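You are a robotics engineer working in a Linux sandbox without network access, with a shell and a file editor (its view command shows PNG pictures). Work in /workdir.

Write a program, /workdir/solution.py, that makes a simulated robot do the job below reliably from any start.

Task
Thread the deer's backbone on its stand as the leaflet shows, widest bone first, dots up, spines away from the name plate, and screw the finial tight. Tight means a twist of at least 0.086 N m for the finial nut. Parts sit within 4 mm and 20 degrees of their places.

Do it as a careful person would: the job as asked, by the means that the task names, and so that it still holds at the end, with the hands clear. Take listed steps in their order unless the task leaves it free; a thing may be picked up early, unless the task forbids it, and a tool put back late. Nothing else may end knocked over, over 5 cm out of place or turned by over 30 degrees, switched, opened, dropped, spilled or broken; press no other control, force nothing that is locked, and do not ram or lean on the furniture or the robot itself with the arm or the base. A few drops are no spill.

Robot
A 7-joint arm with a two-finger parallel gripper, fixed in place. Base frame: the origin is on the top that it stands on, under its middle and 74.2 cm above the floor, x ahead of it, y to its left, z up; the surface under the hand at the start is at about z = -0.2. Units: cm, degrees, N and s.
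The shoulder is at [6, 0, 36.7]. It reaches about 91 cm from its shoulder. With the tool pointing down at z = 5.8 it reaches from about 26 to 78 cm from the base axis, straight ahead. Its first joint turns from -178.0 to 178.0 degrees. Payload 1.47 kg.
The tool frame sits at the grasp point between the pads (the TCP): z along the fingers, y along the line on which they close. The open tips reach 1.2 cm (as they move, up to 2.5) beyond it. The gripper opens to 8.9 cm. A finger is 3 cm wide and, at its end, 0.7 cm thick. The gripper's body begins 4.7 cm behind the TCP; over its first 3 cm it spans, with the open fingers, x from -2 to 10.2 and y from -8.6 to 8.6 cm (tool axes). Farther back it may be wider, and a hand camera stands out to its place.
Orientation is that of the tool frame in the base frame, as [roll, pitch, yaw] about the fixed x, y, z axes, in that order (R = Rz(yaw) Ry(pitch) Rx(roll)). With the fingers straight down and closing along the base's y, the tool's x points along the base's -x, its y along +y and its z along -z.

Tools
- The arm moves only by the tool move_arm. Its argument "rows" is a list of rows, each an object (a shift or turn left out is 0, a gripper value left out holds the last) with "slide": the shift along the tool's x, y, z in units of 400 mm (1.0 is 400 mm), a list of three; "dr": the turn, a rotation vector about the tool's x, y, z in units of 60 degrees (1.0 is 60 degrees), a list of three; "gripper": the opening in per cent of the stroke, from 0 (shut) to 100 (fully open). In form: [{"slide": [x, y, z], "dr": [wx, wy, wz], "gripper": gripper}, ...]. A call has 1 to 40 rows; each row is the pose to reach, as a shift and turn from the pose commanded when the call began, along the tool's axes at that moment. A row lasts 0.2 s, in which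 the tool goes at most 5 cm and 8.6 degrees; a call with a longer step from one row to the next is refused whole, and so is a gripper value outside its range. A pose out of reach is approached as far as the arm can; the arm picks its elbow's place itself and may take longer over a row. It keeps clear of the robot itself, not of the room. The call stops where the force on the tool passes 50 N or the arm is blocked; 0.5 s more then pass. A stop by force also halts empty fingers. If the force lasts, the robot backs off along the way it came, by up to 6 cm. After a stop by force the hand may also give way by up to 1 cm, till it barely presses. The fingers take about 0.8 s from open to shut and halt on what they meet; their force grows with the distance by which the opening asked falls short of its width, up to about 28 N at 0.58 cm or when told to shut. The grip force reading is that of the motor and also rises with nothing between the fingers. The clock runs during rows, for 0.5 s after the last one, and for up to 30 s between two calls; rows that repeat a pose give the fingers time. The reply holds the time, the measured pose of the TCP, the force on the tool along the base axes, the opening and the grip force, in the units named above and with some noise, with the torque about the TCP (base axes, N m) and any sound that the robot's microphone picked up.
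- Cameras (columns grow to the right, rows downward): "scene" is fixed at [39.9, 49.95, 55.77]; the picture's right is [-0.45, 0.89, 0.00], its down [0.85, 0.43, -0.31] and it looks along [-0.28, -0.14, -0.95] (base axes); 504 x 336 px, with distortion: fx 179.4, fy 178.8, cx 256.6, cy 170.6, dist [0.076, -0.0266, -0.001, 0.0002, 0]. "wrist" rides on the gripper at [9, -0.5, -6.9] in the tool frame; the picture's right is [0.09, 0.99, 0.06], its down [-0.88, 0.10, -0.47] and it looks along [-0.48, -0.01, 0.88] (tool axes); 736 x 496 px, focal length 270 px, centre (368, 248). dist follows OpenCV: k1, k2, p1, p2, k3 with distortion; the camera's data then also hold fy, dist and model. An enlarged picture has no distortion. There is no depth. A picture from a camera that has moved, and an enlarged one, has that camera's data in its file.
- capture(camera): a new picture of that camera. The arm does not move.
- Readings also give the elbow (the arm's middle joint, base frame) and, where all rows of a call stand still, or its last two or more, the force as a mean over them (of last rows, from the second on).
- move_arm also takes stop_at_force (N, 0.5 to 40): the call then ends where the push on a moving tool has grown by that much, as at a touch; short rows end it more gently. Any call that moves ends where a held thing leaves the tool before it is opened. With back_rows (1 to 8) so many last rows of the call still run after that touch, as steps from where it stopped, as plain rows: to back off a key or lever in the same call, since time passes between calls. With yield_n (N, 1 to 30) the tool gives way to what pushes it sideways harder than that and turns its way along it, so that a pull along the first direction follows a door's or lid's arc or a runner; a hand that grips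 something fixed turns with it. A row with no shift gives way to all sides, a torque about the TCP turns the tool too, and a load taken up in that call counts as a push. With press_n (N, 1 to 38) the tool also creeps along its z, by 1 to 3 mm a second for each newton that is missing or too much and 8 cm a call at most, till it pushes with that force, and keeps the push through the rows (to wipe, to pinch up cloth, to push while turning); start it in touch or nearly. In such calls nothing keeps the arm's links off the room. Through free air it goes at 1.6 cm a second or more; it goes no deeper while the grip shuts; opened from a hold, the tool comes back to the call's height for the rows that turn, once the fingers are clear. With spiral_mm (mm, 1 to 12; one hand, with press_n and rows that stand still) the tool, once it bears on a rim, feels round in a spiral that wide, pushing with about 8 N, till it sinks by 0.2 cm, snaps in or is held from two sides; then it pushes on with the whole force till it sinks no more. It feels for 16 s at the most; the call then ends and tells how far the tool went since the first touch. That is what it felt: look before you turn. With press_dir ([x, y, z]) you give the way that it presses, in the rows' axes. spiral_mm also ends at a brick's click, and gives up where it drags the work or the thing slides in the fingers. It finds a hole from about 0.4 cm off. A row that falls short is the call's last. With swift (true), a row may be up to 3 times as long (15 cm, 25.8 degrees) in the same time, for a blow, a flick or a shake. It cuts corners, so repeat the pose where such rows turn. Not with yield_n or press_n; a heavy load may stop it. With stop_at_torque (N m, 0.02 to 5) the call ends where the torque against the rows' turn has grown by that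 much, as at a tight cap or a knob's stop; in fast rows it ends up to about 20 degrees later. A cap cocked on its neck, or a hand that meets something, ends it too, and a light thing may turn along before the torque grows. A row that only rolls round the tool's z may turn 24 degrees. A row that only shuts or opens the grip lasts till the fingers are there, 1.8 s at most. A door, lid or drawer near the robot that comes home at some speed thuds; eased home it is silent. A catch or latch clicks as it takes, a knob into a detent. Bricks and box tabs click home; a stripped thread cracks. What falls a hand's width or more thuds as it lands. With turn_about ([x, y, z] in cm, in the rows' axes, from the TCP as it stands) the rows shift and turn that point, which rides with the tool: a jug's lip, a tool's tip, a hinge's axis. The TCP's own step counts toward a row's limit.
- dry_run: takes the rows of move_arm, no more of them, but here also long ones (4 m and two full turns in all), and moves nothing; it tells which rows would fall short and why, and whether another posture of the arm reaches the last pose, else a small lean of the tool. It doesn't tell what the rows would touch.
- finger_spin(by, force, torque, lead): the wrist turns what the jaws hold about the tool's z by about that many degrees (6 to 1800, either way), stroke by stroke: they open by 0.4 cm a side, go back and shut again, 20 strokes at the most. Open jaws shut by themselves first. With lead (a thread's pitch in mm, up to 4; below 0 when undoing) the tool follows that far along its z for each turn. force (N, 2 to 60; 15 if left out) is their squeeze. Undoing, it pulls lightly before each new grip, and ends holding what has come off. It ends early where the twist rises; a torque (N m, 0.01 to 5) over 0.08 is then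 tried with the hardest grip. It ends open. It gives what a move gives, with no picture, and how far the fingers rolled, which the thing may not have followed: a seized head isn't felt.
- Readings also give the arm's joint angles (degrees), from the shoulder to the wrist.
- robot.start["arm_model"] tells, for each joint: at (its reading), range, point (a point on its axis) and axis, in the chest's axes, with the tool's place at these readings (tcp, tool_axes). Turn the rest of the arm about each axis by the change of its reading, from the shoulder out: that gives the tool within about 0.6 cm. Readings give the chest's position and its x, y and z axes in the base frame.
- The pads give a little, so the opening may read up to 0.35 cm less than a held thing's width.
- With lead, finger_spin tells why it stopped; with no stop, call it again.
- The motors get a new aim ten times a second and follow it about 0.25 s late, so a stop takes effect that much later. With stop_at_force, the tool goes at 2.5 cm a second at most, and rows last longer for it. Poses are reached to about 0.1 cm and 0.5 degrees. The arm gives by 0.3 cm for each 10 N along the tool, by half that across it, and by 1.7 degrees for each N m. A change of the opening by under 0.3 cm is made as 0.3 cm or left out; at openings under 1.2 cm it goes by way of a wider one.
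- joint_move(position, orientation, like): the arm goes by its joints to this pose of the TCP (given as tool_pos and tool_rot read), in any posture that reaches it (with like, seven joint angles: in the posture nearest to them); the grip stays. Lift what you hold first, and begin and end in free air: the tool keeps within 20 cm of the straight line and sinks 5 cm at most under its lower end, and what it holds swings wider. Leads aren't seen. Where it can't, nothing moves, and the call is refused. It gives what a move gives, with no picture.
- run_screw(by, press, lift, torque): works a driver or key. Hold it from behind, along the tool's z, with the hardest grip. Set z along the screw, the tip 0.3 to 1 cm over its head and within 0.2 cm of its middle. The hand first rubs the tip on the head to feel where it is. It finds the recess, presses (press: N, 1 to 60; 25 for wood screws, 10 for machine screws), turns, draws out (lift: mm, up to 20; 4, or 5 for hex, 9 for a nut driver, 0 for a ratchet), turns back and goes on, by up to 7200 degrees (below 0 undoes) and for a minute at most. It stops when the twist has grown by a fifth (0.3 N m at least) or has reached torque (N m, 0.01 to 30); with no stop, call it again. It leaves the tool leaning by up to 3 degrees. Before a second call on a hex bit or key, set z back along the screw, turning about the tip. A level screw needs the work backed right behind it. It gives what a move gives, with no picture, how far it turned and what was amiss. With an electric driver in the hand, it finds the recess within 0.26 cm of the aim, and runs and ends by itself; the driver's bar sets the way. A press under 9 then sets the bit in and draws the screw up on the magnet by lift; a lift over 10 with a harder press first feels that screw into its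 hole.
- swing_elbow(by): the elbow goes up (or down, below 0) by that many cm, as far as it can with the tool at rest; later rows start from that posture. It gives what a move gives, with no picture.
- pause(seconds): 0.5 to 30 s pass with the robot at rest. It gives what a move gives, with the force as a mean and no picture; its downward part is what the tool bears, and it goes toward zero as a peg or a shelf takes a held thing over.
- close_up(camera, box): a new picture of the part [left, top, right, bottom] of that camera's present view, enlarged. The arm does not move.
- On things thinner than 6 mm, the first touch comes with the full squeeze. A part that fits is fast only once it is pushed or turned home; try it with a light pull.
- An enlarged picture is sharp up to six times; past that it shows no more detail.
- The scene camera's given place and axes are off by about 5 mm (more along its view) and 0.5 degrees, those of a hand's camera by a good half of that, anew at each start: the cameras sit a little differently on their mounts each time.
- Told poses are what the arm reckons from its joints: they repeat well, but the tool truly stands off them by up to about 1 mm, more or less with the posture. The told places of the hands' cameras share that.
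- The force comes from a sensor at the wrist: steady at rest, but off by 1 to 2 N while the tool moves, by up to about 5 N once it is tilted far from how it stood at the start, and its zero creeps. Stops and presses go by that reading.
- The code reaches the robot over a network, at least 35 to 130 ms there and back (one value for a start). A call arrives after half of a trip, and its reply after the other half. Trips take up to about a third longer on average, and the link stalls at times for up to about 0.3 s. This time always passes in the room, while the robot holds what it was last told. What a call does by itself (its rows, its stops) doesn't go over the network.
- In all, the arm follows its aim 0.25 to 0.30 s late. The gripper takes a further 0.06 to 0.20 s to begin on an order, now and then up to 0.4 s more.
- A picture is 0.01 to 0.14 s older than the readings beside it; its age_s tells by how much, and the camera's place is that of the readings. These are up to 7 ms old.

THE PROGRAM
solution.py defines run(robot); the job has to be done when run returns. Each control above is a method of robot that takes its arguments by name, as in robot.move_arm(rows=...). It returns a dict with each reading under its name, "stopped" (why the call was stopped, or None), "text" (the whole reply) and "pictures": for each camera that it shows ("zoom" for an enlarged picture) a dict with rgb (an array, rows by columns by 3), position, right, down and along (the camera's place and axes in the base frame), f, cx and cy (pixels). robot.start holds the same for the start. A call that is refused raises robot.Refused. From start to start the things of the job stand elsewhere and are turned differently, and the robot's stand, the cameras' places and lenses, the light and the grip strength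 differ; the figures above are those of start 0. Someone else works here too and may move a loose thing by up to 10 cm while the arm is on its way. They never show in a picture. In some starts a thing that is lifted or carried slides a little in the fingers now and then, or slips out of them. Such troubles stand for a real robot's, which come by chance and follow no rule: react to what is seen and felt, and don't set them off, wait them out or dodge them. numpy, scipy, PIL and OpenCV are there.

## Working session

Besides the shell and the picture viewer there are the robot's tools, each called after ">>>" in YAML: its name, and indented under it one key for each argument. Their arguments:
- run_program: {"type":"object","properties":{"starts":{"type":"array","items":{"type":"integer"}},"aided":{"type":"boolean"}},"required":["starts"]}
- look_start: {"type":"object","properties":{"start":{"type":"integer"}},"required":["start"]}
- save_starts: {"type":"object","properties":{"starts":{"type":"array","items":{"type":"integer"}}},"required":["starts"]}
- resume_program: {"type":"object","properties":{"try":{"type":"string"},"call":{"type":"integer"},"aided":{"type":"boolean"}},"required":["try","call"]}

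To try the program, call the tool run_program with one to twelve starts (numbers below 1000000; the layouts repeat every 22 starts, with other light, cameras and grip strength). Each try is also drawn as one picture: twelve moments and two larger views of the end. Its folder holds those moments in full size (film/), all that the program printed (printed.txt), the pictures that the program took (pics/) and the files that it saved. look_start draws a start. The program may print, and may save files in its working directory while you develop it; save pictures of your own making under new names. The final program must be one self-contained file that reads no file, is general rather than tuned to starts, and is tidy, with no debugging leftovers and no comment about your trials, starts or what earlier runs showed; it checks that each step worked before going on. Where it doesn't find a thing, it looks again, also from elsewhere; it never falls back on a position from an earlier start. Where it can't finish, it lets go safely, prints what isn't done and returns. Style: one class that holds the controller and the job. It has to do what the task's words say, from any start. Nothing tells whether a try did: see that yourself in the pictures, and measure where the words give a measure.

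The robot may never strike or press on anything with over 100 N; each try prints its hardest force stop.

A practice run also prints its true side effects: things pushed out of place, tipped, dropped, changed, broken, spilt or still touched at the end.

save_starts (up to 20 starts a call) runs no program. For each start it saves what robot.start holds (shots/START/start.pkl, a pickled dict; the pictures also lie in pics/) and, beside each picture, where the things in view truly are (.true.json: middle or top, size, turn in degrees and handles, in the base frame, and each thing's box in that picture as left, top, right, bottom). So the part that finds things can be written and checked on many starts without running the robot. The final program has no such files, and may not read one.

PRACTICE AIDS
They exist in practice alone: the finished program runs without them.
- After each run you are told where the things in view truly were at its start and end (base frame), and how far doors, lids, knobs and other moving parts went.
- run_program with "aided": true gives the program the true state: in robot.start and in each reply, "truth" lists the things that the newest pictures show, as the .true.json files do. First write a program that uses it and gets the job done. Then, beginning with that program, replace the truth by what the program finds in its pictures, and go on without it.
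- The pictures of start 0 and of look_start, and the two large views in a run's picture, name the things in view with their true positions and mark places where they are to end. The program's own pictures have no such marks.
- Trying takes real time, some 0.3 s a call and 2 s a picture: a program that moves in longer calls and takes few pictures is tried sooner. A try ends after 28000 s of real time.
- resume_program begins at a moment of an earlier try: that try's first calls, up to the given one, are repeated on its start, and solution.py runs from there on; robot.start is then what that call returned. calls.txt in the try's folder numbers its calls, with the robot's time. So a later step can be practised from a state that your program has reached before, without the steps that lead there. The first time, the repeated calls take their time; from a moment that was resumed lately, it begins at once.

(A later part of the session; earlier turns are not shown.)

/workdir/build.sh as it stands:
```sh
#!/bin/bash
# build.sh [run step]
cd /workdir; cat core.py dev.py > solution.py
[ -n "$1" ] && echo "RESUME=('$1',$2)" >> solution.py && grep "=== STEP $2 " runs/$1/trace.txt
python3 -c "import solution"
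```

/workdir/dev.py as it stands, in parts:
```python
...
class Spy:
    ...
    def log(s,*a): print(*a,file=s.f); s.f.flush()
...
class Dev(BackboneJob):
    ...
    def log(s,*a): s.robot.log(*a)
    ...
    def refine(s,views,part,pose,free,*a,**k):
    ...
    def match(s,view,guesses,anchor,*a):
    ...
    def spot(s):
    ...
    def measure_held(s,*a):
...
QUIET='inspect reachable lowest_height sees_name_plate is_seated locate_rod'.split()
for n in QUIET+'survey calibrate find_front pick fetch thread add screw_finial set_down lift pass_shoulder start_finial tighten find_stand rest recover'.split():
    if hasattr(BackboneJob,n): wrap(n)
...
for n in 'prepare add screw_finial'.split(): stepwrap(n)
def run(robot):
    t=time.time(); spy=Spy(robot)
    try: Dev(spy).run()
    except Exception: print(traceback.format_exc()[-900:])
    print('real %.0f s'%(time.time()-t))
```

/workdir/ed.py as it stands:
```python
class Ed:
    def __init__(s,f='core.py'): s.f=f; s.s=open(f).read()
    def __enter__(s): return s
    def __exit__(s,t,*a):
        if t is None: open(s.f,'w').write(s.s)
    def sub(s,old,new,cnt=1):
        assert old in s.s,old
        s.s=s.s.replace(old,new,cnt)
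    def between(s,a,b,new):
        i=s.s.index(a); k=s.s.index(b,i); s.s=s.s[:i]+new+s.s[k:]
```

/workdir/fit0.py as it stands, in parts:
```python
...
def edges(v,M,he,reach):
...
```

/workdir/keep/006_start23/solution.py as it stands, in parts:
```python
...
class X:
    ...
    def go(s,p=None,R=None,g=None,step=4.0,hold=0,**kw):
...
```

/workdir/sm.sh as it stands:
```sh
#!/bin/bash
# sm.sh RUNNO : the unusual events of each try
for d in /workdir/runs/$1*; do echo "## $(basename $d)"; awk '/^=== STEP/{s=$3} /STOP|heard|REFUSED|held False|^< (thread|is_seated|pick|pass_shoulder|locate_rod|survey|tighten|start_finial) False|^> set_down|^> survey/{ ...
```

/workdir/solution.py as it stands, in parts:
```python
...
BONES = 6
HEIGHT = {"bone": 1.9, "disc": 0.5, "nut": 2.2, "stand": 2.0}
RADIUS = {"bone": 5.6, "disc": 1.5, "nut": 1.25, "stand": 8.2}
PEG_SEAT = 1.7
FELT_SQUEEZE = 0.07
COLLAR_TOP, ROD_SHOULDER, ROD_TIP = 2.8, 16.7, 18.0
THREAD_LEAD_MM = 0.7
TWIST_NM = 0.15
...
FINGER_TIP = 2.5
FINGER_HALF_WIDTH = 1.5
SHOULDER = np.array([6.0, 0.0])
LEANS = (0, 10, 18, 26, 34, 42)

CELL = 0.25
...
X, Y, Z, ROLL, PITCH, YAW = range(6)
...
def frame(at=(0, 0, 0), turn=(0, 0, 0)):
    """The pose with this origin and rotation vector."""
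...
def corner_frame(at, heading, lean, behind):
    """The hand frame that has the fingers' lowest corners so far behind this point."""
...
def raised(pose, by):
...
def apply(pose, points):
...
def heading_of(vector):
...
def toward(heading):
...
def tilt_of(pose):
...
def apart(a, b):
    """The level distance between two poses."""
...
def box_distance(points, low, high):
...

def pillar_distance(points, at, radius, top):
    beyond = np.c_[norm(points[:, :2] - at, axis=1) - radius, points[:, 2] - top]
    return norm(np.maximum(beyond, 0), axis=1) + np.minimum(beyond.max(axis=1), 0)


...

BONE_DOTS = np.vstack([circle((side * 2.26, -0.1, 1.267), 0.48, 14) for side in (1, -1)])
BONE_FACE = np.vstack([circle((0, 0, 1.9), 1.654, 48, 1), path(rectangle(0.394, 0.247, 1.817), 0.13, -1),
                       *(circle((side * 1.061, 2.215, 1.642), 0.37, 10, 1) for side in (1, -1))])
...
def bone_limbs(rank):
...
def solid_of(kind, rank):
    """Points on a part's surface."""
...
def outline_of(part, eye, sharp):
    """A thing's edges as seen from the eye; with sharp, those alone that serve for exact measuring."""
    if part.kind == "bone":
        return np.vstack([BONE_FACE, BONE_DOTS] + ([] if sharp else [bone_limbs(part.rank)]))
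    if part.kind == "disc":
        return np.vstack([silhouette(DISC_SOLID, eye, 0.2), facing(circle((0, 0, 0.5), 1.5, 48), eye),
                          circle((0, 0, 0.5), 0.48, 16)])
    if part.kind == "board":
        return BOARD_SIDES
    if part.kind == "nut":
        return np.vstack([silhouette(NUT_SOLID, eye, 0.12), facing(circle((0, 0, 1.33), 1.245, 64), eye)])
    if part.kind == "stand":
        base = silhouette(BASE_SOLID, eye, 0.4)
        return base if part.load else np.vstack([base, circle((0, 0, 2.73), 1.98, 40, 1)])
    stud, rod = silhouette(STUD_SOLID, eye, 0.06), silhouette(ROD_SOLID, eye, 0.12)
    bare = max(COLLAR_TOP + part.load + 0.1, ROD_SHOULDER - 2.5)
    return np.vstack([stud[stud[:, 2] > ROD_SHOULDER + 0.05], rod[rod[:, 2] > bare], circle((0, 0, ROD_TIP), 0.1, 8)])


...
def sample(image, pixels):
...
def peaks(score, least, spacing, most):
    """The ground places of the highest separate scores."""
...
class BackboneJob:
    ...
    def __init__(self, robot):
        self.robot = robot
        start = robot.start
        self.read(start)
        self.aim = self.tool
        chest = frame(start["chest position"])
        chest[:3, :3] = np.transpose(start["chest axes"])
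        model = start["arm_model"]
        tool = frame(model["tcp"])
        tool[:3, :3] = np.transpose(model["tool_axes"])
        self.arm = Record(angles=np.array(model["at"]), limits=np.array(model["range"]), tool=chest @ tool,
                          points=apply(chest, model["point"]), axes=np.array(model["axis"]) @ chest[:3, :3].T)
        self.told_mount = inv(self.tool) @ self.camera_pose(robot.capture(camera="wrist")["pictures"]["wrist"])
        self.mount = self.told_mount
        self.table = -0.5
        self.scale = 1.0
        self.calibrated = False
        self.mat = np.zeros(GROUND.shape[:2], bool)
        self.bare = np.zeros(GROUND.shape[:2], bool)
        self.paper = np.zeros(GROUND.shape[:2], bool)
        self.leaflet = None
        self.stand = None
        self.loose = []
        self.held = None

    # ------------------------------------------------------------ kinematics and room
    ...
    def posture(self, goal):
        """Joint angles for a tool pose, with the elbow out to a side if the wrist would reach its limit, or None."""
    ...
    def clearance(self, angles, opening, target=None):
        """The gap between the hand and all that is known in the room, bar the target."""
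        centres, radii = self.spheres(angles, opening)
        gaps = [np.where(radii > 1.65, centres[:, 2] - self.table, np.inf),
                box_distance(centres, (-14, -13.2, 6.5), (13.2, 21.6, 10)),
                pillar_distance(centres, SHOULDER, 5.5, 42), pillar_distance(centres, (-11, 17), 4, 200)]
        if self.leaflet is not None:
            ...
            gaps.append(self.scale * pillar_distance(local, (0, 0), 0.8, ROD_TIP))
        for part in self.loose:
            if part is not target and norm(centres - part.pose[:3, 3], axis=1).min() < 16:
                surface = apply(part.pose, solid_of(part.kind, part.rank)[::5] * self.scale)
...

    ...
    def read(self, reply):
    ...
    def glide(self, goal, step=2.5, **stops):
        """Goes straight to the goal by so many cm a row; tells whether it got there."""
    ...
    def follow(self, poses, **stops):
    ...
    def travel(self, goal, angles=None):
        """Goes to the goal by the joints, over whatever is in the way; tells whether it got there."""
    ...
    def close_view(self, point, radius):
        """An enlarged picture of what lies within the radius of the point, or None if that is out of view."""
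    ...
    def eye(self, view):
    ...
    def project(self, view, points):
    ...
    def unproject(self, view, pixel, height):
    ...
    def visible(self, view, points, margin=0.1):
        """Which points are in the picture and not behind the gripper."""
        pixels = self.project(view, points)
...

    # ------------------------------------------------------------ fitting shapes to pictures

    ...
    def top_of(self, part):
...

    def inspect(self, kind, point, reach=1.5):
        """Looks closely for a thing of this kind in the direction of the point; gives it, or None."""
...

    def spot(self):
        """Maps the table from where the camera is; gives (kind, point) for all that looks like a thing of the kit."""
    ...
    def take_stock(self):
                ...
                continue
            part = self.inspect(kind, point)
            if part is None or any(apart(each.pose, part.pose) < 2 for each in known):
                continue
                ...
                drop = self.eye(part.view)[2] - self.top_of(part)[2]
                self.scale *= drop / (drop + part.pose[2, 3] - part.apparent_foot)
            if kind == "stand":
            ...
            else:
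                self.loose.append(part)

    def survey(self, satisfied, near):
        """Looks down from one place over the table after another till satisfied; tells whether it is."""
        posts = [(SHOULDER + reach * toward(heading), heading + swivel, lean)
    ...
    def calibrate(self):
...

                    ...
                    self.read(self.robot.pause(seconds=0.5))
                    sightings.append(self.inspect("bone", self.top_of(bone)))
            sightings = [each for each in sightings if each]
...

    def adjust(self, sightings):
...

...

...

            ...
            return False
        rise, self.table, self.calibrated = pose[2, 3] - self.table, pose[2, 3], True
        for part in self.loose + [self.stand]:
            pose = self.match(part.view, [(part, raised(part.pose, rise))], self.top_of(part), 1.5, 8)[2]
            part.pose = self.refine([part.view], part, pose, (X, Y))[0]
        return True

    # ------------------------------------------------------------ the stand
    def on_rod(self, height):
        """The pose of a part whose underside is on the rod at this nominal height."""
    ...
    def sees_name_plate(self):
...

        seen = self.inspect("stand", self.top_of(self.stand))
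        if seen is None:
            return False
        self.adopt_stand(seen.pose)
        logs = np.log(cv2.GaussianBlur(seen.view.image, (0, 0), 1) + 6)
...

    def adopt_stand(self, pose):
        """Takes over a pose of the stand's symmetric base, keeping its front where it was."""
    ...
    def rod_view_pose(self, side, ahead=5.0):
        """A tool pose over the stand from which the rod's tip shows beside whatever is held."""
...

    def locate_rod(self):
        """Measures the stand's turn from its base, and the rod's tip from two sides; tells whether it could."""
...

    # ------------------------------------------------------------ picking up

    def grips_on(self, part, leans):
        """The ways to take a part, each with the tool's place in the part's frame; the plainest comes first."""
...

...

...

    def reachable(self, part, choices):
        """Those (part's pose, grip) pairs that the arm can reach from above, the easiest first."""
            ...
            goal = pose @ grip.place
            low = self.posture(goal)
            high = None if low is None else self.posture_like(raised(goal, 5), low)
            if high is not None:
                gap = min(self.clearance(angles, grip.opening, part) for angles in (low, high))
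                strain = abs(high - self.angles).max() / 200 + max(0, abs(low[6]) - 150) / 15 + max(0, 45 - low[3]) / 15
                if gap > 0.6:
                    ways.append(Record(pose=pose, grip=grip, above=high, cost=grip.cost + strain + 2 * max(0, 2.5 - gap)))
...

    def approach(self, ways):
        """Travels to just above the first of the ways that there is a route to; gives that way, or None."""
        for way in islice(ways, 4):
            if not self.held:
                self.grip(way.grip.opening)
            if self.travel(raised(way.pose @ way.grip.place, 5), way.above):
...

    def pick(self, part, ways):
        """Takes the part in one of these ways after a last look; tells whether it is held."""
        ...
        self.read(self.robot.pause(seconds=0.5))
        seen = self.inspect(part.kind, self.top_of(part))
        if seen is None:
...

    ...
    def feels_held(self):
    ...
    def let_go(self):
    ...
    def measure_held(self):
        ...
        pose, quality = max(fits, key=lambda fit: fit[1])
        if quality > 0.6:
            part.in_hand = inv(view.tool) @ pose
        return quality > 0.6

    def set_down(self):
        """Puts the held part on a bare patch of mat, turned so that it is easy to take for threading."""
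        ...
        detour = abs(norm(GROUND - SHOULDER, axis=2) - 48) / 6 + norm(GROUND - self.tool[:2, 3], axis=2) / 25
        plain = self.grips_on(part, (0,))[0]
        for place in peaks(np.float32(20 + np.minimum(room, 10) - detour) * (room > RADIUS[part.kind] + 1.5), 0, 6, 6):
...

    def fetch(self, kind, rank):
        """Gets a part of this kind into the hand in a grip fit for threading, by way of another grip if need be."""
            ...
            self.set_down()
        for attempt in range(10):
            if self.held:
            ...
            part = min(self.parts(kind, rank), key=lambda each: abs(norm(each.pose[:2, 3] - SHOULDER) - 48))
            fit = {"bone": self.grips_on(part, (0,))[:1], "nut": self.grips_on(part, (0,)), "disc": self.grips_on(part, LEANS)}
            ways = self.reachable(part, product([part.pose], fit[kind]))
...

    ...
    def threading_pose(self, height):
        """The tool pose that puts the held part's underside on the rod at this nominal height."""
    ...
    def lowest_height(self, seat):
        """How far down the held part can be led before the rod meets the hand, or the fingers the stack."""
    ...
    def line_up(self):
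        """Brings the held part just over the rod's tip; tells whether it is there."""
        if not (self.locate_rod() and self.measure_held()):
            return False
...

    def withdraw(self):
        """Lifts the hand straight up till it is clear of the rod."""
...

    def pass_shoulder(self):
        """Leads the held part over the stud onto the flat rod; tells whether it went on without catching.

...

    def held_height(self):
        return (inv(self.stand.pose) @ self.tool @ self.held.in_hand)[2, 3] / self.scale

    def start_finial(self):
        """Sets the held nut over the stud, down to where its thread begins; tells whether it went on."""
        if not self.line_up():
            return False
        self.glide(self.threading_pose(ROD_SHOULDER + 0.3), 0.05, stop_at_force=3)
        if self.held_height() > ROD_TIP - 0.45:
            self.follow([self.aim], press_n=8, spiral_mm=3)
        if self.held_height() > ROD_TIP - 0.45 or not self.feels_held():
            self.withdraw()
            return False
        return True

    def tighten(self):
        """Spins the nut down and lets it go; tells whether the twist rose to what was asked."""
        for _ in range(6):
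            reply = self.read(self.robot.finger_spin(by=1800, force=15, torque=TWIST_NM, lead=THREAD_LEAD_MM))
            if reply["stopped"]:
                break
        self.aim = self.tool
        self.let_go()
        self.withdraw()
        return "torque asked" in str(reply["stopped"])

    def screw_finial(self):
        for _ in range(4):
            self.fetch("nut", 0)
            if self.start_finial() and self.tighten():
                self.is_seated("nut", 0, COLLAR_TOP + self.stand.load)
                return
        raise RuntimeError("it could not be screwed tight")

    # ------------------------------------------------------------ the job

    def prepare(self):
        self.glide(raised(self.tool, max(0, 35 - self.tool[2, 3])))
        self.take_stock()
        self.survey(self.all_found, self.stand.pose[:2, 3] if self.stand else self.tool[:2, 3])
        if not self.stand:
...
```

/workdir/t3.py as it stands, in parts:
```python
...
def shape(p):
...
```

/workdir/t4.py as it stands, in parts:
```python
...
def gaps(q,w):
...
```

```bash
cd /workdir && cat > /tmp/e.py <<'EOF'
from ed import Ed
with Ed() as e:
    e.sub("COLLAR_TOP, ROD_SHOULDER, ROD_TIP = 2.8, 16.7, 18.0","COLLAR_TOP, ROD_SHOULDER, ROD_TIP = 3.0, 16.7, 18.0")
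    e.sub('''PEG_SEAT = 1.7''','''GIRTH = {"bone": 1.7, "nut": 1.21}
PEG_SEAT = 1.7''')
    e.sub("SHOULDER = np.array([6.0, 0.0])\n","SHOULDER = np.array([6.0, 0.0])\nPEDESTAL = (-14, -13.2, 6.5), (13.2, 21.6, 10)\n")
    e.sub("box_distance(centres, (-14, -13.2, 6.5), (13.2, 21.6, 10))","box_distance(centres, *PEDESTAL)")
    e.sub('''def pillar_distance(''','''def hidden_by_box(eye, points, low, high, margin):
    rays = points - eye + 1e-9
    a, b = (np.minimum(low, high) - margin - eye) / rays, (np.maximum(low, high) + margin - eye) / rays
    enter, leave = np.minimum(a, b).max(axis=1), np.maximum(a, b).min(axis=1)
    return (enter < leave) & (enter < 1) & (leave > 0)


def pillar_distance(''')
    e.sub('''BONE_DOTS = ''','''BONE_FLIP = frame((0, 0, 1.9), (0, 180, 0))
BONE_DOTS = ''')
    e.sub('''        return np.vstack([BONE_FACE, BONE_DOTS] + ([] if sharp else [bone_limbs(part.rank)]))
''','''        edges = np.vstack([BONE_FACE] + [BONE_DOTS] * int(eye[2] > 0) + [bone_limbs(part.rank)] * (not sharp))
        side = frame() if eye[2] > 0 else BONE_FLIP
        return np.c_[apply(side, edges[:, :3]), edges[:, 3:6] @ side[:3, :3].T, edges[:, 6]]
''')
    e.between('''        """Which points are in the picture and not behind the gripper."""''','''    # ------------------------------------------------------------ fitting''','''        """Which points are in the picture and behind neither the gripper nor the robot's pedestal."""
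        pixels = self.project(view, points)
        shown = ((pixels > 2) & (pixels < np.array(view.image.shape[1::-1]) - 3)).all(axis=-1)
        local = apply(inv(view.tool), points[shown])
        pad = view.opening / 2
        tip = np.sqrt(5.5 ** 2 - (pad - 0.9) ** 2) - 3
        boxes = np.array([((-1.5, pad, -2), (1.5, pad + 0.7, tip)), ((-1.5, pad, -3), (1.5, pad + 1.5, tip - 1.2)),
                          ((-1.6, min(pad, 1.5), -6), (1.6, pad + 4.5, tip - 3.8)), ((-2.6, 0, -15), (2.6, 5.5, -4.4))])
        hidden = hidden_by_box(self.eye(view), points[shown], *PEDESTAL, 0.3)
        for box, mirror in product(boxes, ((1, 1, 1), (1, -1, 1))):
            hidden |= hidden_by_box(self.mount[:3, 3], local, *box * mirror, margin)
        shown[shown] = ~hidden
        return shown

''')
    e.between('''    def inspect(self''','''    def spot(self''','''    def middle_of(self, part):
        return apply(part.pose, (0, 0, HEIGHT[part.kind] * self.scale / 2))

    def resting(self, kind, roll):
        """A part's pose on a level surface when it is rolled about its x by 0, 90 or 180 degrees."""
        rise = GIRTH[kind] if roll == 90 else HEIGHT[kind] * roll / 180
        return frame((0, 0, rise * self.scale), (roll, 0, 0))

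    def guesses(self, view, kind, point, lies):
        """Things of this kind in the direction of the point: every turn of each (roll, height of the middle)."""
        found = []
        for roll, height in lies:
            middle = self.unproject(view, self.project(view, point), self.table + height * self.scale)
            yaws = {"bone": range(0, 360, 8), "stand": range(0, 180, 4)}.get(kind, range(0, 360, 15 if roll else 360))
            for rank, yaw in product((0, 2, 4, 5) if kind == "bone" else (0,), yaws):
                pose = frame(middle, (0, 0, yaw)) @ frame(turn=(roll, 0, 0)) @ frame((0, 0, -HEIGHT[kind] * self.scale / 2))
                if kind == "nut" or apply(inv(pose), self.eye(view))[2] > 0.3 * norm(self.eye(view) - middle):
                    found.append((Record(kind=kind, rank=rank, load=self.stand.load if self.stand else 0), pose))
        return found

    def inspect(self, kind, point, reach=1.8):
        """Looks closely for a thing of this kind with its middle in the direction of the point; gives it, or None."""
        view = self.close_view(point, RADIUS[kind] + reach + 0.2)
        if view is None:
            return None
        upright = [(0, foot + HEIGHT[kind] / 2) for foot in ((PEG_SEAT, 0) if kind == "disc" else (0,))]
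        turning = (YAW,) * (kind in ("bone", "stand"))
        tries = [(upright, (X, Y, Z) + turning)]
        if self.calibrated and kind != "stand":
            tries += [(lies, (X, Y, Z, ROLL, PITCH) + turning) for lies in (upright, *FALLEN[kind])]
        best = None
        for lies, free in tries:
            guesses = self.guesses(view, kind, point, lies)
            if guesses and not (best and best.quality > 0.78):
                _, part, pose = self.match(view, guesses, point, reach, {"bone": 7, "stand": 4}.get(kind, 12))
                reaches = (0.6, 0.4, 0.25) if kind == "stand" else (0.25, 0.25, 0.15, 0.08)
                part.pose, part.quality = self.refine([view], part, pose, free, reaches)
                part.view = view
                if part.quality > (best.quality + 0.05 if best else 0.6) and self.describe(part):
                    best = part
        return best

    def describe(self, part):
        """Works out how a fitted thing lies and what it rests on; tells whether that is plausible."""
        view, kind = part.view, part.kind
        foot = part.pose[2, 3] if kind == "stand" else apply(part.pose, solid_of(kind, part.rank) * self.scale)[:, 2].min()
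        part.on_peg = kind == "disc" and tilt_of(part.pose) < 8 and foot > self.table + 1.2
        part.excess = foot - self.table - PEG_SEAT * self.scale * part.on_peg
        doubt = (0.02 if self.calibrated and kind != "stand" else 0.14) * (self.eye(view)[2] - self.table)
        if abs(part.excess) > doubt and not (self.calibrated and 0 < part.excess < 4):
            return False
        if kind == "bone":
            widths = [(Record(kind=kind, rank=rank), part.pose) for rank in range(BONES)]
            part.rank = self.match(view, widths, self.top_of(part), 0.05, 10)[1].rank
            if not self.shows_dots(view, part.pose):
                part.pose = part.pose @ frame((0, 0, HEIGHT[kind] * self.scale), (0, 180, 0))
        elif part.on_peg:
            turns = [(Record(kind="board"), part.pose @ frame(turn=(0, 0, yaw))) for yaw in range(0, 180, 2)]
            part.pose[:3, :3] = self.match(view, turns, self.top_of(part), 0.3, 12)[2][:3, :3]
        elif tilt_of(part.pose) > 5:
            part.pose = part.pose @ frame(turn=(0, 0, heading_of(part.pose[2, :2]) - (90 if kind == "nut" else 22.5)))
        part.roll = 0 if kind == "disc" else 90 * round(tilt_of(part.pose) / 90)
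        if abs(part.excess) <= doubt:
            top = max(self.top_of(part), part.pose[:3, 3], key=lambda point: point[2])
            part.pose = frame(self.unproject(view, self.project(view, top), top[2] - part.excess) - top) @ part.pose
        return True

    def shows_dots(self, view, pose):
        """Whether a bone's wings are coloured on the face that is taken for its top; hidden wings are trusted."""
        wings = np.array([(2.1, -0.25, 1.27), (-2.1, -0.25, 1.27)])
        sight = apply(inv(pose), self.eye(view)) / self.scale - wings
        points = apply(pose, np.array([wings, [(1, 0, 1.9), (-1, 0, 1.9)]]) * self.scale)
        shown = self.visible(view, points).all(axis=0) & (norm((wings + sight * 0.63 / sight[:, 2:])[:, :2], axis=1) > 1.8)
        wing, face = np.log(sample(cv2.GaussianBlur(view.image, (0, 0), 1.5), self.project(view, points)) + 6)
        return not shown.any() or np.ptp(wing - face, axis=1)[shown].max() > 0.3

''')
    e.sub('''PEG_SEAT = 1.7''','''FALLEN = {"bone": [[(-25, 2), (25, 2)], [(90, 1.7)]],
          "disc": [[(20, 1.3)], [(40, 1.5)], [(60, 1.7)]],
          "nut": [[(90, 1.2)], [(35, 1.3)], [(125, 1.2)]]}
PEG_SEAT = 1.7''')
    e.sub("part.pose[2, 3] - part.apparent_foot)","- part.excess)".replace("- part","0 - part"))
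    e.sub("(drop + 0 - part.excess)","(drop - part.excess)")
    e.sub('''            part = self.inspect(kind, point)
''','''            if self.calibrated and self.leaflet is not None:
                across, behind, _ = apply(inv(self.leaflet), point)
                if behind > 1 and abs(across) < 22 + behind / 2:
                    continue
            part = self.inspect(kind, point)
''')
    e.sub('''            else:
                self.loose.append(part)

    def survey''','''            else:
                self.loose.append(part)

    def survey''')
    e.sub('self.inspect("bone", self.top_of(bone))','self.inspect("bone", self.middle_of(bone))')
    e.sub("rise, self.table, self.calibrated = pose[2, 3] - self.table, pose[2, 3], True",
          "rise = pose[2, 3] - self.resting(\"bone\", bone.roll)[2, 3] - self.table\n        self.table, self.calibrated = self.table + rise, True")
    e.sub('''            part.pose = self.refine([part.view], part, pose, (X, Y))[0]
''','''            part.pose = self.refine([part.view], part, pose, (X, Y))[0]
        self.pegs = [part.pose[:2, 3] for part in self.loose if part.on_peg]
''')
    e.sub("        self.loose = []\n","        self.loose = []\n        self.pegs = []\n")
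    e.sub('''        for part in self.loose:
            if part is not target and''','''        for peg in self.pegs:
            gaps.append(pillar_distance(centres, peg, 0.3, self.table + 1.5))
        for part in self.loose:
            if part is not target and''')
    e.sub('seen = self.inspect("stand", self.top_of(self.stand))\n        if seen is None:\n            return False\n        self.adopt_stand(seen.pose)','seen = self.inspect("stand", self.middle_of(self.stand)) or self.inspect("stand", self.middle_of(self.stand), 11)\n        if seen is None:\n            return False\n        self.adopt_stand(seen.pose)')
    e.between('''    def locate_rod(self''','''    # ------------------------------------------------------------ picking up''','''    def check_stand(self):
        """Goes over the stand and measures its base, wherever it has been moved to; tells whether it could."""
        for side in (4.5, -4.5, 4.5):
            if self.travel(self.rod_view_pose(side)):
                before, middle = self.stand.pose, self.middle_of(self.stand)
                seen = self.inspect("stand", middle) or self.inspect("stand", middle, 11)
                if seen:
                    self.adopt_stand(raised(seen.pose, (before - seen.pose)[2, 3]))
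                    if apart(before, seen.pose) < 0.8:
                        return True
            if not self.feels_held():
                break
        return False

    def locate_rod(self):
        """Measures the rod's tip from two sides; tells whether it could."""
        tip = Record(kind="tip", load=self.stand.load)
        views, poses = [], []
        for side, ahead in ((4.5, 5), (-4.5, 5), (-6.5, 7), (6.5, 7)):
            goal = self.rod_view_pose(side, ahead)
            if apart(goal, self.tool) > 1 and not self.glide(goal):
                return False
            anchor = self.on_rod(ROD_TIP - 0.7)[:3, 3]
            views.append(self.close_view(anchor, 2))
            poses.append(self.match(views[-1], [(tip, self.stand.pose)], anchor, 0.45, 40)[2])
            for view, pose in zip(views[:-1], poses):
                if apart(pose, poses[-1]) < 0.2:
                    pair = [view, views[-1]]
                    pose, quality = self.refine(pair, tip, (pose + poses[-1]) / 2, (X, Y, Z), (0.1, 0.06, 0.04))
                    if quality > 0.5 and abs(pose[2, 3] - self.table) < 0.4:
                        self.stand_heights.append(pose[2, 3])
                        pose[2, 3] = np.median(self.stand_heights)
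                        self.stand.pose = self.refine(pair, tip, pose, (X, Y), (0.06, 0.04))[0]
                        return True
        return False

''')
    e.sub("        self.stand = None\n","        self.stand = None\n        self.stand_heights = []\n")
    e.sub('''    def reachable(self''','''    def righting_grips(self, part, roll):
        """Grips that lean half way over, so that they suit the part before and after a quarter roll."""
        grips = []
        for lean, turn in ((60, 0), (56, 0), (30, 180), (34, 180)):
            grip = self.grips_on(part, (lean,))[0]
            if part.kind == "nut":
                behind = 2 * FINGER_HALF_WIDTH * toward(lean)[0] - GIRTH["nut"] * self.scale + 0.15
                grip.place = corner_frame((0, 0, -0.2), -90, lean, behind)
            elif roll == 180:
                grip.place = frame((0, 0, HEIGHT["bone"] * self.scale), (0, 180, 0)) @ grip.place
            grip.place, grip.cost = grip.place @ frame(turn=(0, 0, turn)), 0
            grips.append(grip)
        return grips[:2] if (part.kind, roll) == ("bone", 90) else grips

    def reachable(self''')
    e.sub('''            low = self.posture(goal)
''','''            corners = apply(goal, [(x, y * grip.width / 2, FINGER_TIP) for x in (-1.5, 1.5) for y in (-1, 1)])
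            low = self.posture(goal) if corners[:, 2].min() > self.table - 0.25 and goal[2, 2] < -0.4 else None
''')
    e.sub("+ max(0, 45 - low[3]) / 15\n","+ max(0, 45 - low[3], low[3] - 160) / 15\n                strain += 8 * abs(goal[2, 1]) + 4 * (1 + goal[2, 2])\n")
    e.sub("seen = self.inspect(part.kind, self.top_of(part))","seen = self.inspect(part.kind, self.middle_of(part))")
    e.between('''        plain = self.grips_on(part, (0,))[0]''','''    def fetch(''','''        roll = max(0, part.roll - 90)
        next_grips = self.righting_grips(part, roll) if roll else self.grips_on(part, (0,))[:1]
        for place in peaks(np.float32(20 + np.minimum(room, 12) - detour) * (room > RADIUS[part.kind] + 1.5), 0, 6, 10):
            if self.opening < 0.1:
                return self.let_go()
            foot = self.table + 0.4 * part.on_peg
            poses = [frame((*place, foot), (0, 0, yaw)) @ self.resting(part.kind, roll) for yaw in range(0, 360, 20)]
            ways = self.reachable(part, product(poses, [grip]))
            way = self.approach(way for way in ways if self.reachable(part, product([way.pose], next_grips)))
            if way:
                goal = way.pose @ grip.place
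                self.glide(goal, 0.25, stop_at_force=3)
                self.let_go()
                part.pose, part.roll, part.on_peg = way.pose, roll, False
                self.loose.append(part)
                return self.glide(raised(goal, 5))
        raise RuntimeError("there is no room to put it down")

''')
    e.between('''            fit = {"bone"''','''        if not self.held:
            raise''','''            fit = self.grips_on(part, LEANS if kind == "disc" else (0,))[:1 if kind == "bone" else None]
            ways = [] if part.roll else self.reachable(part, product([part.pose], fit))
            if ways and (attempt % 5 < 4 or kind == "disc"):
                self.pick(part, ways[attempt // 3 % len(ways):])
                continue
            others = self.righting_grips(part, part.roll) if part.roll else self.grips_on(part, LEANS)[1:]
            ways = self.reachable(part, product([part.pose], others))
            if ways and self.pick(part, ways[attempt // 3 % len(ways):]):
                self.set_down()
''')
    e.sub("for attempt in range(10):","for attempt in range(15):")
    e.sub("if not (self.locate_rod() and self.measure_held()):","if not (self.check_stand() and self.locate_rod() and self.measure_held()):")
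    e.sub('''        if quality > 0.6:
            part.in_hand = inv(view.tool) @ pose
        return quality > 0.6
''','''        if quality < 0.6 or part.kind == "bone" and not self.shows_dots(view, pose):
            return False
        part.in_hand = inv(view.tool) @ pose
        return True
''')
    e.between('''    def pass_shoulder(self''','''    # ------------------------------------------------------------ the job''','''    def held_height(self):
        return (inv(self.stand.pose) @ self.tool @ self.held.in_hand)[2, 3] / self.scale

    def circle_down(self, pose, radius, depth):
        """Goes twice round the pose while sinking by the depth; tells whether nothing stopped it."""
        turns = [frame((*radius * toward(50 * index), -depth * index / 16)) @ pose for index in range(16)]
        return self.follow(turns + [raised(pose, -depth)], stop_at_force=6)

    def lead_bone(self, seat):
        """Leads the held bone down the rod as far as the hand can; tells whether it got past the rod's shoulder."""
        heights = np.r_[np.arange(ROD_TIP + 0.15, ROD_SHOULDER + 0.2, -0.13), ROD_SHOULDER + np.arange(0.15, -0.4, -0.05)]
        if not self.follow([self.threading_pose(height) for height in heights], stop_at_force=3):
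            if self.held_height() > ROD_SHOULDER + 0.3:
                return False
            self.circle_down(self.threading_pose(self.held_height()), 0.07, 0.35)
        self.glide(self.threading_pose(ROD_SHOULDER - 0.8), 0.1, stop_at_force=4)
        if self.held_height() > ROD_SHOULDER - 0.65:
            return False
        self.glide(self.threading_pose(self.lowest_height(seat)), 0.4, stop_at_force=5)
        return True

    def lead_disc(self):
        """Works the held disc over the rod's shoulder, from where it slides down by itself."""
        if not self.glide(self.threading_pose(ROD_SHOULDER + 0.1), 0.2, stop_at_force=4):
            return False
        self.circle_down(self.threading_pose(ROD_SHOULDER), 0.08, 0.4)
        self.glide(self.threading_pose(ROD_SHOULDER - 0.8), 0.15, stop_at_force=4)
        return True

    def shake_down(self, part, release):
        """Nudges a part that may be hanging on the rod where it was let go."""
        if self.travel(raised(release, self.on_rod(ROD_TIP)[2, 3] + 5.5 - release[2, 3])):
            self.glide(release, 0.4, stop_at_force=3)
            self.grip(part.grip.width + 0.1)
            self.circle_down(self.aim, 0.2, -0.8)
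            self.grip(part.grip.opening + 0.5)
            self.withdraw()

    def is_seated(self, part, seat, tolerance=0.45):
        """Looks from both sides whether the part lies on the rod at the seat's height."""
        part.pose = self.on_rod(seat)
        for ahead in (5, 2):
            views = [self.close_view(self.top_of(part), 4) for side in (4.5, -4.5) if self.travel(self.rod_view_pose(side, ahead))]
            if views:
                pose = self.match(views[0], [(part, part.pose)], self.top_of(part), 0.4, 14)[2]
                pose, quality = self.refine(views, part, pose, (X, Y, Z, YAW)[:3 + (part.kind == "bone")], (0.15, 0.12, 0.08))
                if quality > 0.5 and abs((pose - part.pose)[2, 3]) < tolerance:
                    return True
        return False

    def add(self, kind, rank):
        """Puts the next bone or disc on the stack."""
        seat = COLLAR_TOP + self.stand.load
        for _ in range(8):
            self.fetch(kind, rank)
            if not (self.line_up() and (self.lead_bone(seat) if kind == "bone" else self.lead_disc())):
                if self.feels_held() or self.held_height() > ROD_TIP + 1:
                    self.withdraw()
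                    continue
            part, release = self.held, self.aim
            self.let_go()
            self.withdraw()
            if not self.is_seated(part, seat):
                self.shake_down(part, release)
                if not self.is_seated(part, seat):
                    continue
            self.stand.load += HEIGHT[kind]
            return
        raise RuntimeError("it would not go on the rod")

    # ------------------------------------------------------------ the finial

    def start_finial(self):
        """Sets the held nut over the stud, down to where its thread begins; tells whether it went on."""
        if not self.line_up():
            return False
        self.glide(self.threading_pose(ROD_SHOULDER + 0.3), 0.05, stop_at_force=3)
        if self.held_height() > ROD_TIP - 0.45:
            self.follow([self.aim], press_n=8, spiral_mm=3)
        if self.held_height() > ROD_TIP - 0.45 or not self.feels_held():
            self.withdraw()
            return False
        return True

    def tighten(self):
        """Spins the nut down and lets it go; tells whether the twist rose to what was asked."""
        nut, height = self.held, self.held_height()
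        if abs(nut.in_hand[0, 3]) > 0.15 or tilt_of(nut.in_hand) < 178:
            self.grip(nut.grip.opening)
            nut.in_hand = frame((0, nut.in_hand[1, 3], 0)) @ inv(nut.grip.place)
            self.glide(self.threading_pose(height), 0.2)
        for _ in range(8):
            reply = self.read(self.robot.finger_spin(by=1800, force=15, torque=TWIST_NM, lead=THREAD_LEAD_MM))
            if reply["stopped"]:
                break
        self.aim, self.held = self.tool, None
        self.withdraw()
        return "torque asked" in str(reply["stopped"])

    def screw_finial(self):
        for _ in range(6):
            self.fetch("nut", 0)
            nut = self.held
            if self.start_finial() and self.tighten() and self.is_seated(nut, COLLAR_TOP + self.stand.load, 0.25):
                return
        raise RuntimeError("it could not be screwed tight")

''')
with Ed('dev.py') as e:
    e.sub("pass_shoulder","lead_bone lead_disc shake_down check_stand line_up")
    e.sub("def run(robot):\n    t=","SKIP=False\ndef run(robot):\n    if SKIP: Dev.tighten=lambda s:(_ for _ in ()).throw(RuntimeError('SKIPPED the spinning'))\n    t=")
EOF
PYTHONPATH=. python3 /tmp/e.py && sed -i 's/thread|is_seated|pick|pass_shoulder/line_up|lead_bone|lead_disc|is_seated|pick/; s/|^> survey/|^> survey|^> shake/' sm.sh && ./build.sh && echo "SKIP=True" >> solution.py
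```

```text
(no output)
```

>>> run_program:
  starts: [4,6,7,8,9,10,11,12]
  aided: true

```text
start 4: the program ran to its end; ended at 564 s after 435 calls; force stops 0; side effects: none; picture: runs/022_start4/film.png
truly, at the start (base frame, cm): red-dotted vertebra middle [42.2, 13.7, 0.6], turned 178.0 degrees; felt disc middle [60.7, 0.9, 1.6], turned -44.0 degrees; orange-dotted vertebra middle [33.4, 25.9, 0.6], turned -22.0 degrees; felt disc middle [64.3, -2.6, 1.6], turned -44.0 degrees; yellow-dotted vertebra middle [66.1, -25.7, 0.6], turned 7.0 degrees; felt disc middle [68.0, -6.1, 1.6], turned -44.0 degrees; green-dotted vertebra middle [42.3, -20.4, 0.6], turned -67.0 degrees; felt disc middle [71.7, -9.6, 1.6], turned -44.0 degrees; blue-dotted vertebra middle [16.9, 13.0, 0.6], turned 129.0 degrees; felt disc middle [75.3, -13.1, 1.6], turned -44.0 degrees; purple-dotted vertebra middle [33.9, 37.6, 0.6], turned 61.0 degrees; finial nut middle [32.7, -5.1, 0.8], turned -91.0 degrees; backbone stand middle [47.7, -4.5, 8.5], turned -75.0 degrees; disc board middle [68.0, -6.1, 1.0], turned -44.0 degrees
truly, at the end (base frame, cm): red-dotted vertebra middle [49.1, -4.2, 3.5], turned -75.0 degrees; orange-dotted vertebra middle [49.0, -4.1, 5.9], turned -75.0 degrees; yellow-dotted vertebra middle [49.0, -4.1, 8.2], turned -75.0 degrees; felt disc middle [47.7, -4.5, 9.4], turned -147.0 degrees; green-dotted vertebra middle [48.9, -4.2, 10.6], turned -75.0 degrees; felt disc middle [47.8, -4.6, 11.7], turned -142.0 degrees; blue-dotted vertebra middle [48.8, -4.1, 12.9], turned -74.0 degrees; felt disc middle [47.8, -4.6, 14.1], turned -53.0 degrees; purple-dotted vertebra middle [48.8, -4.1, 15.2], turned -74.0 degrees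; finial nut middle [32.7, -5.1, 0.8], turned -91.0 degrees; backbone stand middle [47.7, -4.5, 8.5], turned -75.0 degrees; disc board middle [68.0, -6.1, 1.0], turned -44.0 degrees; backbone leaflet middle [62.5, 23.1, 12.2], turned -42.0 degrees
Stopped at the finial: it could not be picked up. Not done: the finial.
real 728 s

start 6: the program ran to its end; ended at 655 s after 840 calls; force stops 0; side effects: bb finial is still touched; picture: runs/022_start6/film.png
truly, at the start (base frame, cm): red-dotted vertebra middle [20.7, 65.9, 0.8], turned -76.0 degrees; felt disc middle [40.4, 30.7, 1.7], turned -91.0 degrees; orange-dotted vertebra middle [31.9, 70.1, 0.8], turned -98.0 degrees; felt disc middle [40.3, 25.9, 1.7], turned -91.0 degrees; yellow-dotted vertebra middle [32.5, 59.6, 0.8], turned 50.0 degrees; felt disc middle [40.2, 21.1, 1.7], turned -91.0 degrees; green-dotted vertebra middle [26.6, 8.1, 0.8], turned 24.0 degrees; felt disc middle [40.2, 16.3, 1.7], turned -91.0 degrees; blue-dotted vertebra middle [26.3, 21.3, 0.8], turned -22.0 degrees; felt disc middle [40.1, 11.5, 1.7], turned -91.0 degrees; purple-dotted vertebra middle [15.1, 32.0, 0.8], turned 82.0 degrees; finial nut middle [19.1, 11.3, 0.9], turned 71.0 degrees; disc board middle [40.2, 21.1, 1.1], turned -91.0 degrees; backbone stand middle [28.8, 44.6, 8.2], turned -77.0 degrees; backbone leaflet middle [55.3, 41.0, 13.3], turned -90.0 degrees
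truly, at the end (base frame, cm): red-dotted vertebra middle [30.2, 44.9, 3.5], turned -76.0 degrees; orange-dotted vertebra middle [30.1, 44.9, 5.7], turned -77.0 degrees; yellow-dotted vertebra middle [30.0, 44.9, 8.0], turned -77.0 degrees; green-dotted vertebra middle [30.0, 44.9, 10.2], turned -77.0 degrees; blue-dotted vertebra middle [29.9, 44.8, 12.4], turned -77.0 degrees; purple-dotted vertebra middle [29.9, 44.9, 14.6], turned -77.0 degrees; finial nut middle [31.0, 21.6, 35.2], turned 65.0 degrees; disc board middle [40.2, 21.1, 1.1], turned -91.0 degrees; backbone leaflet middle [55.3, 41.0, 13.3], turned -90.0 degrees; backbone stand middle [28.8, 44.6, 8.2], turned -77.0 degrees
Stopped at the finial: it could not be screwed tight. Not done: the finial.
real 834 s

start 7: the program ran to its end; ended at 494 s after 395 calls; force stops 0; side effects: bb finial is still touched; picture: runs/022_start7/film.png
truly, at the start (base frame, cm): red-dotted vertebra middle [19.9, -20.8, 0.4], turned 174.0 degrees; felt disc middle [51.7, -1.4, 1.3], turned -57.0 degrees; orange-dotted vertebra middle [42.5, 8.1, 0.4], turned -33.0 degrees; felt disc middle [54.3, -5.5, 1.3], turned -57.0 degrees; yellow-dotted vertebra middle [54.8, -29.8, 0.4], turned -75.0 degrees; felt disc middle [57.0, -9.5, 1.3], turned -57.0 degrees; green-dotted vertebra middle [33.3, 12.5, 0.4], turned 151.0 degrees; felt disc middle [59.7, -13.6, 1.3], turned -57.0 degrees; blue-dotted vertebra middle [19.4, 29.8, 0.4], turned -118.0 degrees; felt disc middle [62.4, -17.7, 1.3], turned -57.0 degrees; purple-dotted vertebra middle [23.7, 14.7, 0.4], turned 22.0 degrees; finial nut middle [68.9, -9.5, 0.6], turned -90.0 degrees; backbone stand middle [34.1, -3.4, 7.9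], turned -32.0 degrees; disc board middle [57.0, -9.5, 0.7], turned -57.0 degrees
truly, at the end (base frame, cm): red-dotted vertebra middle [34.8, -2.3, 3.2], turned -32.0 degrees; orange-dotted vertebra middle [34.7, -2.2, 5.5], turned -32.0 degrees; felt disc middle [34.1, -3.5, 4.3], turned -102.0 degrees; yellow-dotted vertebra middle [34.7, -2.3, 7.7], turned -32.0 degrees; felt disc middle [34.0, -3.4, 8.8], turned -99.0 degrees; green-dotted vertebra middle [34.7, -2.4, 9.9], turned -32.0 degrees; felt disc middle [34.1, -3.3, 11.1], turned -98.0 degrees; blue-dotted vertebra middle [34.7, -2.4, 12.2], turned -32.0 degrees; felt disc middle [34.0, -3.4, 13.3], turned -99.0 degrees; purple-dotted vertebra middle [34.7, -2.5, 14.4], turned -32.0 degrees; finial nut middle [34.1, -3.4, 16.7], turned -107.0 degrees; backbone stand middle [34.1, -3.4, 7.9], turned -32.0 degrees; disc board middle [57.0, -9.5, 0.7], turned -57.0 degrees; backbone leaflet middle [54.9, 17.9, 13.8], turned -46.0 degrees
Stopped at the finial: SKIPPED the spinning. Not done: the finial.
real 629 s

start 8: the program ran to its end; ended at 522 s after 408 calls; force stops 0; side effects: bb finial is still touched; picture: runs/022_start8/film.png
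truly, at the start (base frame, cm): red-dotted vertebra middle [34.7, -13.1, 0.0], turned -8.0 degrees; felt disc middle [65.9, -10.1, 1.0], turned -30.0 degrees; orange-dotted vertebra middle [32.7, 12.0, 0.0], turned 0.0 degrees; felt disc middle [70.3, -12.7, 1.0], turned -30.0 degrees; yellow-dotted vertebra middle [62.4, -21.3, 0.0], turned -31.0 degrees; felt disc middle [74.7, -15.2, 1.0], turned -30.0 degrees; green-dotted vertebra middle [46.9, 12.7, 0.0], turned -84.0 degrees; felt disc middle [79.1, -17.7, 1.0], turned -30.0 degrees; blue-dotted vertebra middle [59.9, 0.9, 0.0], turned 108.0 degrees; felt disc middle [83.5, -20.2, 1.0], turned -30.0 degrees; purple-dotted vertebra middle [52.8, -27.0, 0.0], turned 71.0 degrees; finial nut middle [56.3, -15.6, 0.2], turned 96.0 degrees; backbone leaflet middle [71.9, 14.3, 12.7], turned -40.0 degrees; backbone stand middle [49.3, -6.9, 7.9], turned 7.0 degrees
truly, at the end (base frame, cm): red-dotted vertebra middle [49.0, -5.5, 3.0], turned 7.0 degrees; orange-dotted vertebra middle [49.0, -5.5, 5.3], turned 7.0 degrees; felt disc middle [49.2, -6.9, 6.5], turned -56.0 degrees; yellow-dotted vertebra middle [49.0, -5.6, 7.6], turned 7.0 degrees; green-dotted vertebra middle [49.0, -5.6, 10.0], turned 7.0 degrees; felt disc middle [49.3, -6.9, 11.2], turned -121.0 degrees; blue-dotted vertebra middle [49.1, -5.7, 12.3], turned 7.0 degrees; felt disc middle [49.3, -6.8, 13.5], turned -104.0 degrees; purple-dotted vertebra middle [49.1, -5.8, 14.7], turned 7.0 degrees; finial nut middle [49.2, -6.9, 17.0], turned 118.0 degrees; backbone stand middle [49.2, -6.9, 7.9], turned 7.0 degrees; backbone leaflet middle [71.9, 14.3, 12.7], turned -40.0 degrees; disc board middle [74.7, -15.2, 0.4], turned -30.0 degrees
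Stopped at the finial: SKIPPED the spinning. Not done: the finial.
real 670 s

start 9: the program ran to its end; ended at 662 s after 473 calls; force stops 0; side effects: bb finial is still touched; picture: runs/022_start9/film.png
truly, at the start (base frame, cm): red-dotted vertebra middle [36.1, 61.6, 0.4], turned 77.0 degrees; felt disc middle [41.8, 33.3, 1.3], turned -87.0 degrees; orange-dotted vertebra middle [29.3, 26.4, 0.4], turned -40.0 degrees; felt disc middle [42.1, 28.5, 1.3], turned -87.0 degrees; yellow-dotted vertebra middle [47.5, 57.7, 0.4], turned 90.0 degrees; felt disc middle [42.3, 23.6, 1.3], turned -87.0 degrees; green-dotted vertebra middle [20.1, 35.5, 0.4], turned 90.0 degrees; felt disc middle [42.6, 18.7, 1.3], turned -87.0 degrees; blue-dotted vertebra middle [41.7, 72.2, 0.4], turned 59.0 degrees; felt disc middle [42.9, 13.8, 1.3], turned -87.0 degrees; purple-dotted vertebra middle [31.1, 6.2, 0.4], turned 117.0 degrees; finial nut middle [48.3, 44.1, 0.5], turned -73.0 degrees; backbone stand middle [33.1, 45.2, 8.0], turned -93.0 degrees; disc board middle [42.3, 23.6, 0.7], turned -87.0 degrees; backbone leaflet middle [61.7, 43.9, 12.9], turned -98.0 degrees
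truly, at the end (base frame, cm): red-dotted vertebra middle [34.5, 45.2, 3.2], turned -93.0 degrees; orange-dotted vertebra middle [34.4, 45.1, 5.5], turned -93.0 degrees; felt disc middle [33.0, 45.3, 6.6], turned -60.0 degrees; yellow-dotted vertebra middle [34.3, 45.2, 7.7], turned -93.0 degrees; green-dotted vertebra middle [34.3, 45.1, 10.0], turned -93.0 degrees; felt disc middle [33.1, 45.3, 11.1], turned -3.0 degrees; blue-dotted vertebra middle [34.2, 45.1, 12.2], turned -93.0 degrees; felt disc middle [33.1, 45.3, 13.4], turned -73.0 degrees; purple-dotted vertebra middle [34.1, 45.2, 14.5], turned -93.0 degrees; finial nut middle [33.1, 45.2, 16.9], turned -46.0 degrees; backbone stand middle [33.1, 45.2, 8.0], turned -93.0 degrees; backbone leaflet middle [61.7, 43.9, 12.9], turned -98.0 degrees; disc board middle [42.3, 23.6, 0.7], turned -87.0 degrees
Stopped at the finial: SKIPPED the spinning. Not done: the finial.
real 743 s

start 10: the program ran to its end; ended at 621 s after 454 calls; force stops 0; side effects: bb finial is still touched; picture: runs/022_start10/film.png
truly, at the start (base frame, cm): red-dotted vertebra middle [40.6, 10.9, 0.8], turned -149.0 degrees; felt disc middle [65.4, -11.9, 1.8], turned -58.0 degrees; orange-dotted vertebra middle [37.6, -30.2, 0.8], turned 102.0 degrees; felt disc middle [68.1, -16.2, 1.8], turned -58.0 degrees; yellow-dotted vertebra middle [25.9, 21.7, 0.8], turned -31.0 degrees; felt disc middle [70.8, -20.5, 1.8], turned -58.0 degrees; green-dotted vertebra middle [31.9, -4.8, 0.8], turned -156.0 degrees; felt disc middle [73.5, -24.9, 1.8], turned -58.0 degrees; blue-dotted vertebra middle [18.6, 6.9, 0.8], turned -170.0 degrees; felt disc middle [76.1, -29.2, 1.8], turned -58.0 degrees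; purple-dotted vertebra middle [56.2, -37.1, 0.8], turned 72.0 degrees; finial nut middle [52.1, 7.1, 1.0], turned -61.0 degrees; backbone stand middle [48.9, -2.5, 8.7], turned -37.0 degrees
truly, at the end (base frame, cm): red-dotted vertebra middle [49.8, -1.4, 3.7], turned -37.0 degrees; orange-dotted vertebra middle [49.8, -1.5, 6.1], turned -37.0 degrees; felt disc middle [48.8, -2.5, 7.2], turned -105.0 degrees; yellow-dotted vertebra middle [49.7, -1.5, 8.4], turned -37.0 degrees; felt disc middle [49.0, -2.6, 9.6], turned -105.0 degrees; green-dotted vertebra middle [49.7, -1.5, 10.8], turned -37.0 degrees; felt disc middle [48.9, -2.5, 12.0], turned -105.0 degrees; blue-dotted vertebra middle [49.6, -1.6, 13.1], turned -37.0 degrees; felt disc middle [48.9, -2.6, 14.3], turned -150.0 degrees; purple-dotted vertebra middle [49.6, -1.7, 15.5], turned -37.0 degrees; finial nut middle [48.9, -2.5, 17.9], turned -129.0 degrees; backbone stand middle [48.9, -2.5, 8.7], turned -37.0 degrees; backbone leaflet middle [71.4, 13.9, 13.6], turned -42.0 degrees; disc board middle [70.8, -20.5, 1.1], turned -58.0 degrees
Stopped at the finial: SKIPPED the spinning. Not done: the finial.
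real 751 s

start 11: the program ran to its end; ended at 689 s after 559 calls; force stops 0; side effects: bb finial is still touched; picture: runs/022_start11/film.png
truly, at the start (base frame, cm): red-dotted vertebra middle [24.7, 6.7, 0.7], turned 132.0 degrees; felt disc middle [52.7, -12.2, 1.7], turned -41.0 degrees; orange-dotted vertebra middle [35.2, -29.6, 0.7], turned 118.0 degrees; felt disc middle [56.5, -15.6, 1.7], turned -41.0 degrees; yellow-dotted vertebra middle [60.7, -51.3, 0.7], turned 66.0 degrees; felt disc middle [60.3, -19.0, 1.7], turned -41.0 degrees; green-dotted vertebra middle [39.6, -39.0, 0.7], turned -33.0 degrees; felt disc middle [64.2, -22.3, 1.7], turned -41.0 degrees; blue-dotted vertebra middle [44.9, -2.4, 0.7], turned 31.0 degrees; felt disc middle [68.0, -25.7, 1.7], turned -41.0 degrees; purple-dotted vertebra middle [21.4, -14.3, 0.7], turned -29.0 degrees; finial nut middle [75.1, -28.0, 0.8], turned -32.0 degrees; backbone stand middle [41.6, -15.5, 8.6], turned -43.0 degrees; disc board middle [60.3, -19.0, 1.0], turned -41.0 degrees; backbone leaflet middle [60.1, 6.9, 13.0], turned -48.0 degrees
truly, at the end (base frame, cm): red-dotted vertebra middle [42.6, -14.4, 3.6], turned -43.0 degrees; orange-dotted vertebra middle [42.5, -14.4, 6.0], turned -43.0 degrees; yellow-dotted vertebra middle [42.4, -14.5, 8.3], turned -42.0 degrees; green-dotted vertebra middle [42.4, -14.5, 10.7], turned -42.0 degrees; felt disc middle [41.6, -15.5, 11.9], turned -113.0 degrees; blue-dotted vertebra middle [42.4, -14.6, 13.1], turned -43.0 degrees; felt disc middle [41.7, -15.5, 14.2], turned -19.0 degrees; purple-dotted vertebra middle [42.3, -14.6, 15.4], turned -42.0 degrees; finial nut middle [41.6, -15.5, 17.8],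 turned -106.0 degrees; backbone stand middle [41.6, -15.5, 8.6], turned -43.0 degrees; disc board middle [60.3, -19.0, 1.0], turned -41.0 degrees; backbone leaflet middle [60.1, 6.9, 13.0], turned -48.0 degrees
Stopped at the finial: SKIPPED the spinning. Not done: the finial.
real 797 s

start 12: the program ran to its end; ended at 609 s after 497 calls; force stops 0; side effects: bb finial is still touched; picture: runs/022_start12/film.png
truly, at the start (base frame, cm): red-dotted vertebra middle [-0.6, -35.0, 0.6], turned 177.0 degrees; felt disc middle [34.7, -34.9, 1.5], turned -98.0 degrees; orange-dotted vertebra middle [17.5, -42.2, 0.6], turned 174.0 degrees; felt disc middle [34.0, -39.6, 1.5], turned -98.0 degrees; yellow-dotted vertebra middle [18.6, 8.5, 0.6], turned -77.0 degrees; felt disc middle [33.3, -44.4, 1.5], turned -98.0 degrees; green-dotted vertebra middle [28.1, 3.6, 0.6], turned -91.0 degrees; felt disc middle [32.6, -49.2, 1.5], turned -98.0 degrees; blue-dotted vertebra middle [-0.7, -64.4, 0.6], turned 142.0 degrees; felt disc middle [31.9, -53.9, 1.5], turned -98.0 degrees; purple-dotted vertebra middle [18.7, -9.3, 0.6], turned -119.0 degrees; finial nut middle [-2.5, -49.9, 0.7], turned 80.0 degrees; backbone leaflet middle [49.0, -17.7, 12.1], turned -82.0 degrees; disc board middle [33.3, -44.4, 0.9], turned -98.0 degrees; backbone stand middle [18.9, -24.2, 8.0], turned -93.0 degrees
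truly, at the end (base frame, cm): red-dotted vertebra middle [20.3, -24.3, 3.3], turned -93.0 degrees; orange-dotted vertebra middle [20.2, -24.3, 5.6], turned -93.0 degrees; yellow-dotted vertebra middle [20.1, -24.3, 7.8], turned -93.0 degrees; felt disc middle [18.8, -24.2, 8.9], turned -177.0 degrees; green-dotted vertebra middle [20.1, -24.3, 10.0], turned -94.0 degrees; felt disc middle [18.9, -24.2, 11.1], turned -161.0 degrees; blue-dotted vertebra middle [20.0, -24.3, 12.2], turned -93.0 degrees; felt disc middle [18.9, -24.2, 13.4], turned -71.0 degrees; purple-dotted vertebra middle [19.9, -24.2, 14.5], turned -93.0 degrees; finial nut middle [18.9, -24.2, 16.8], turned 76.0 degrees; backbone stand middle [18.9, -24.2, 8.0], turned -93.0 degrees; disc board middle [33.3, -44.4, 0.9], turned -98.0 degrees; backbone leaflet middle [49.0, -17.7, 12.1], turned -82.0 degrees
Stopped at the finial: SKIPPED the spinning. Not done: the finial.
real 720 s
```

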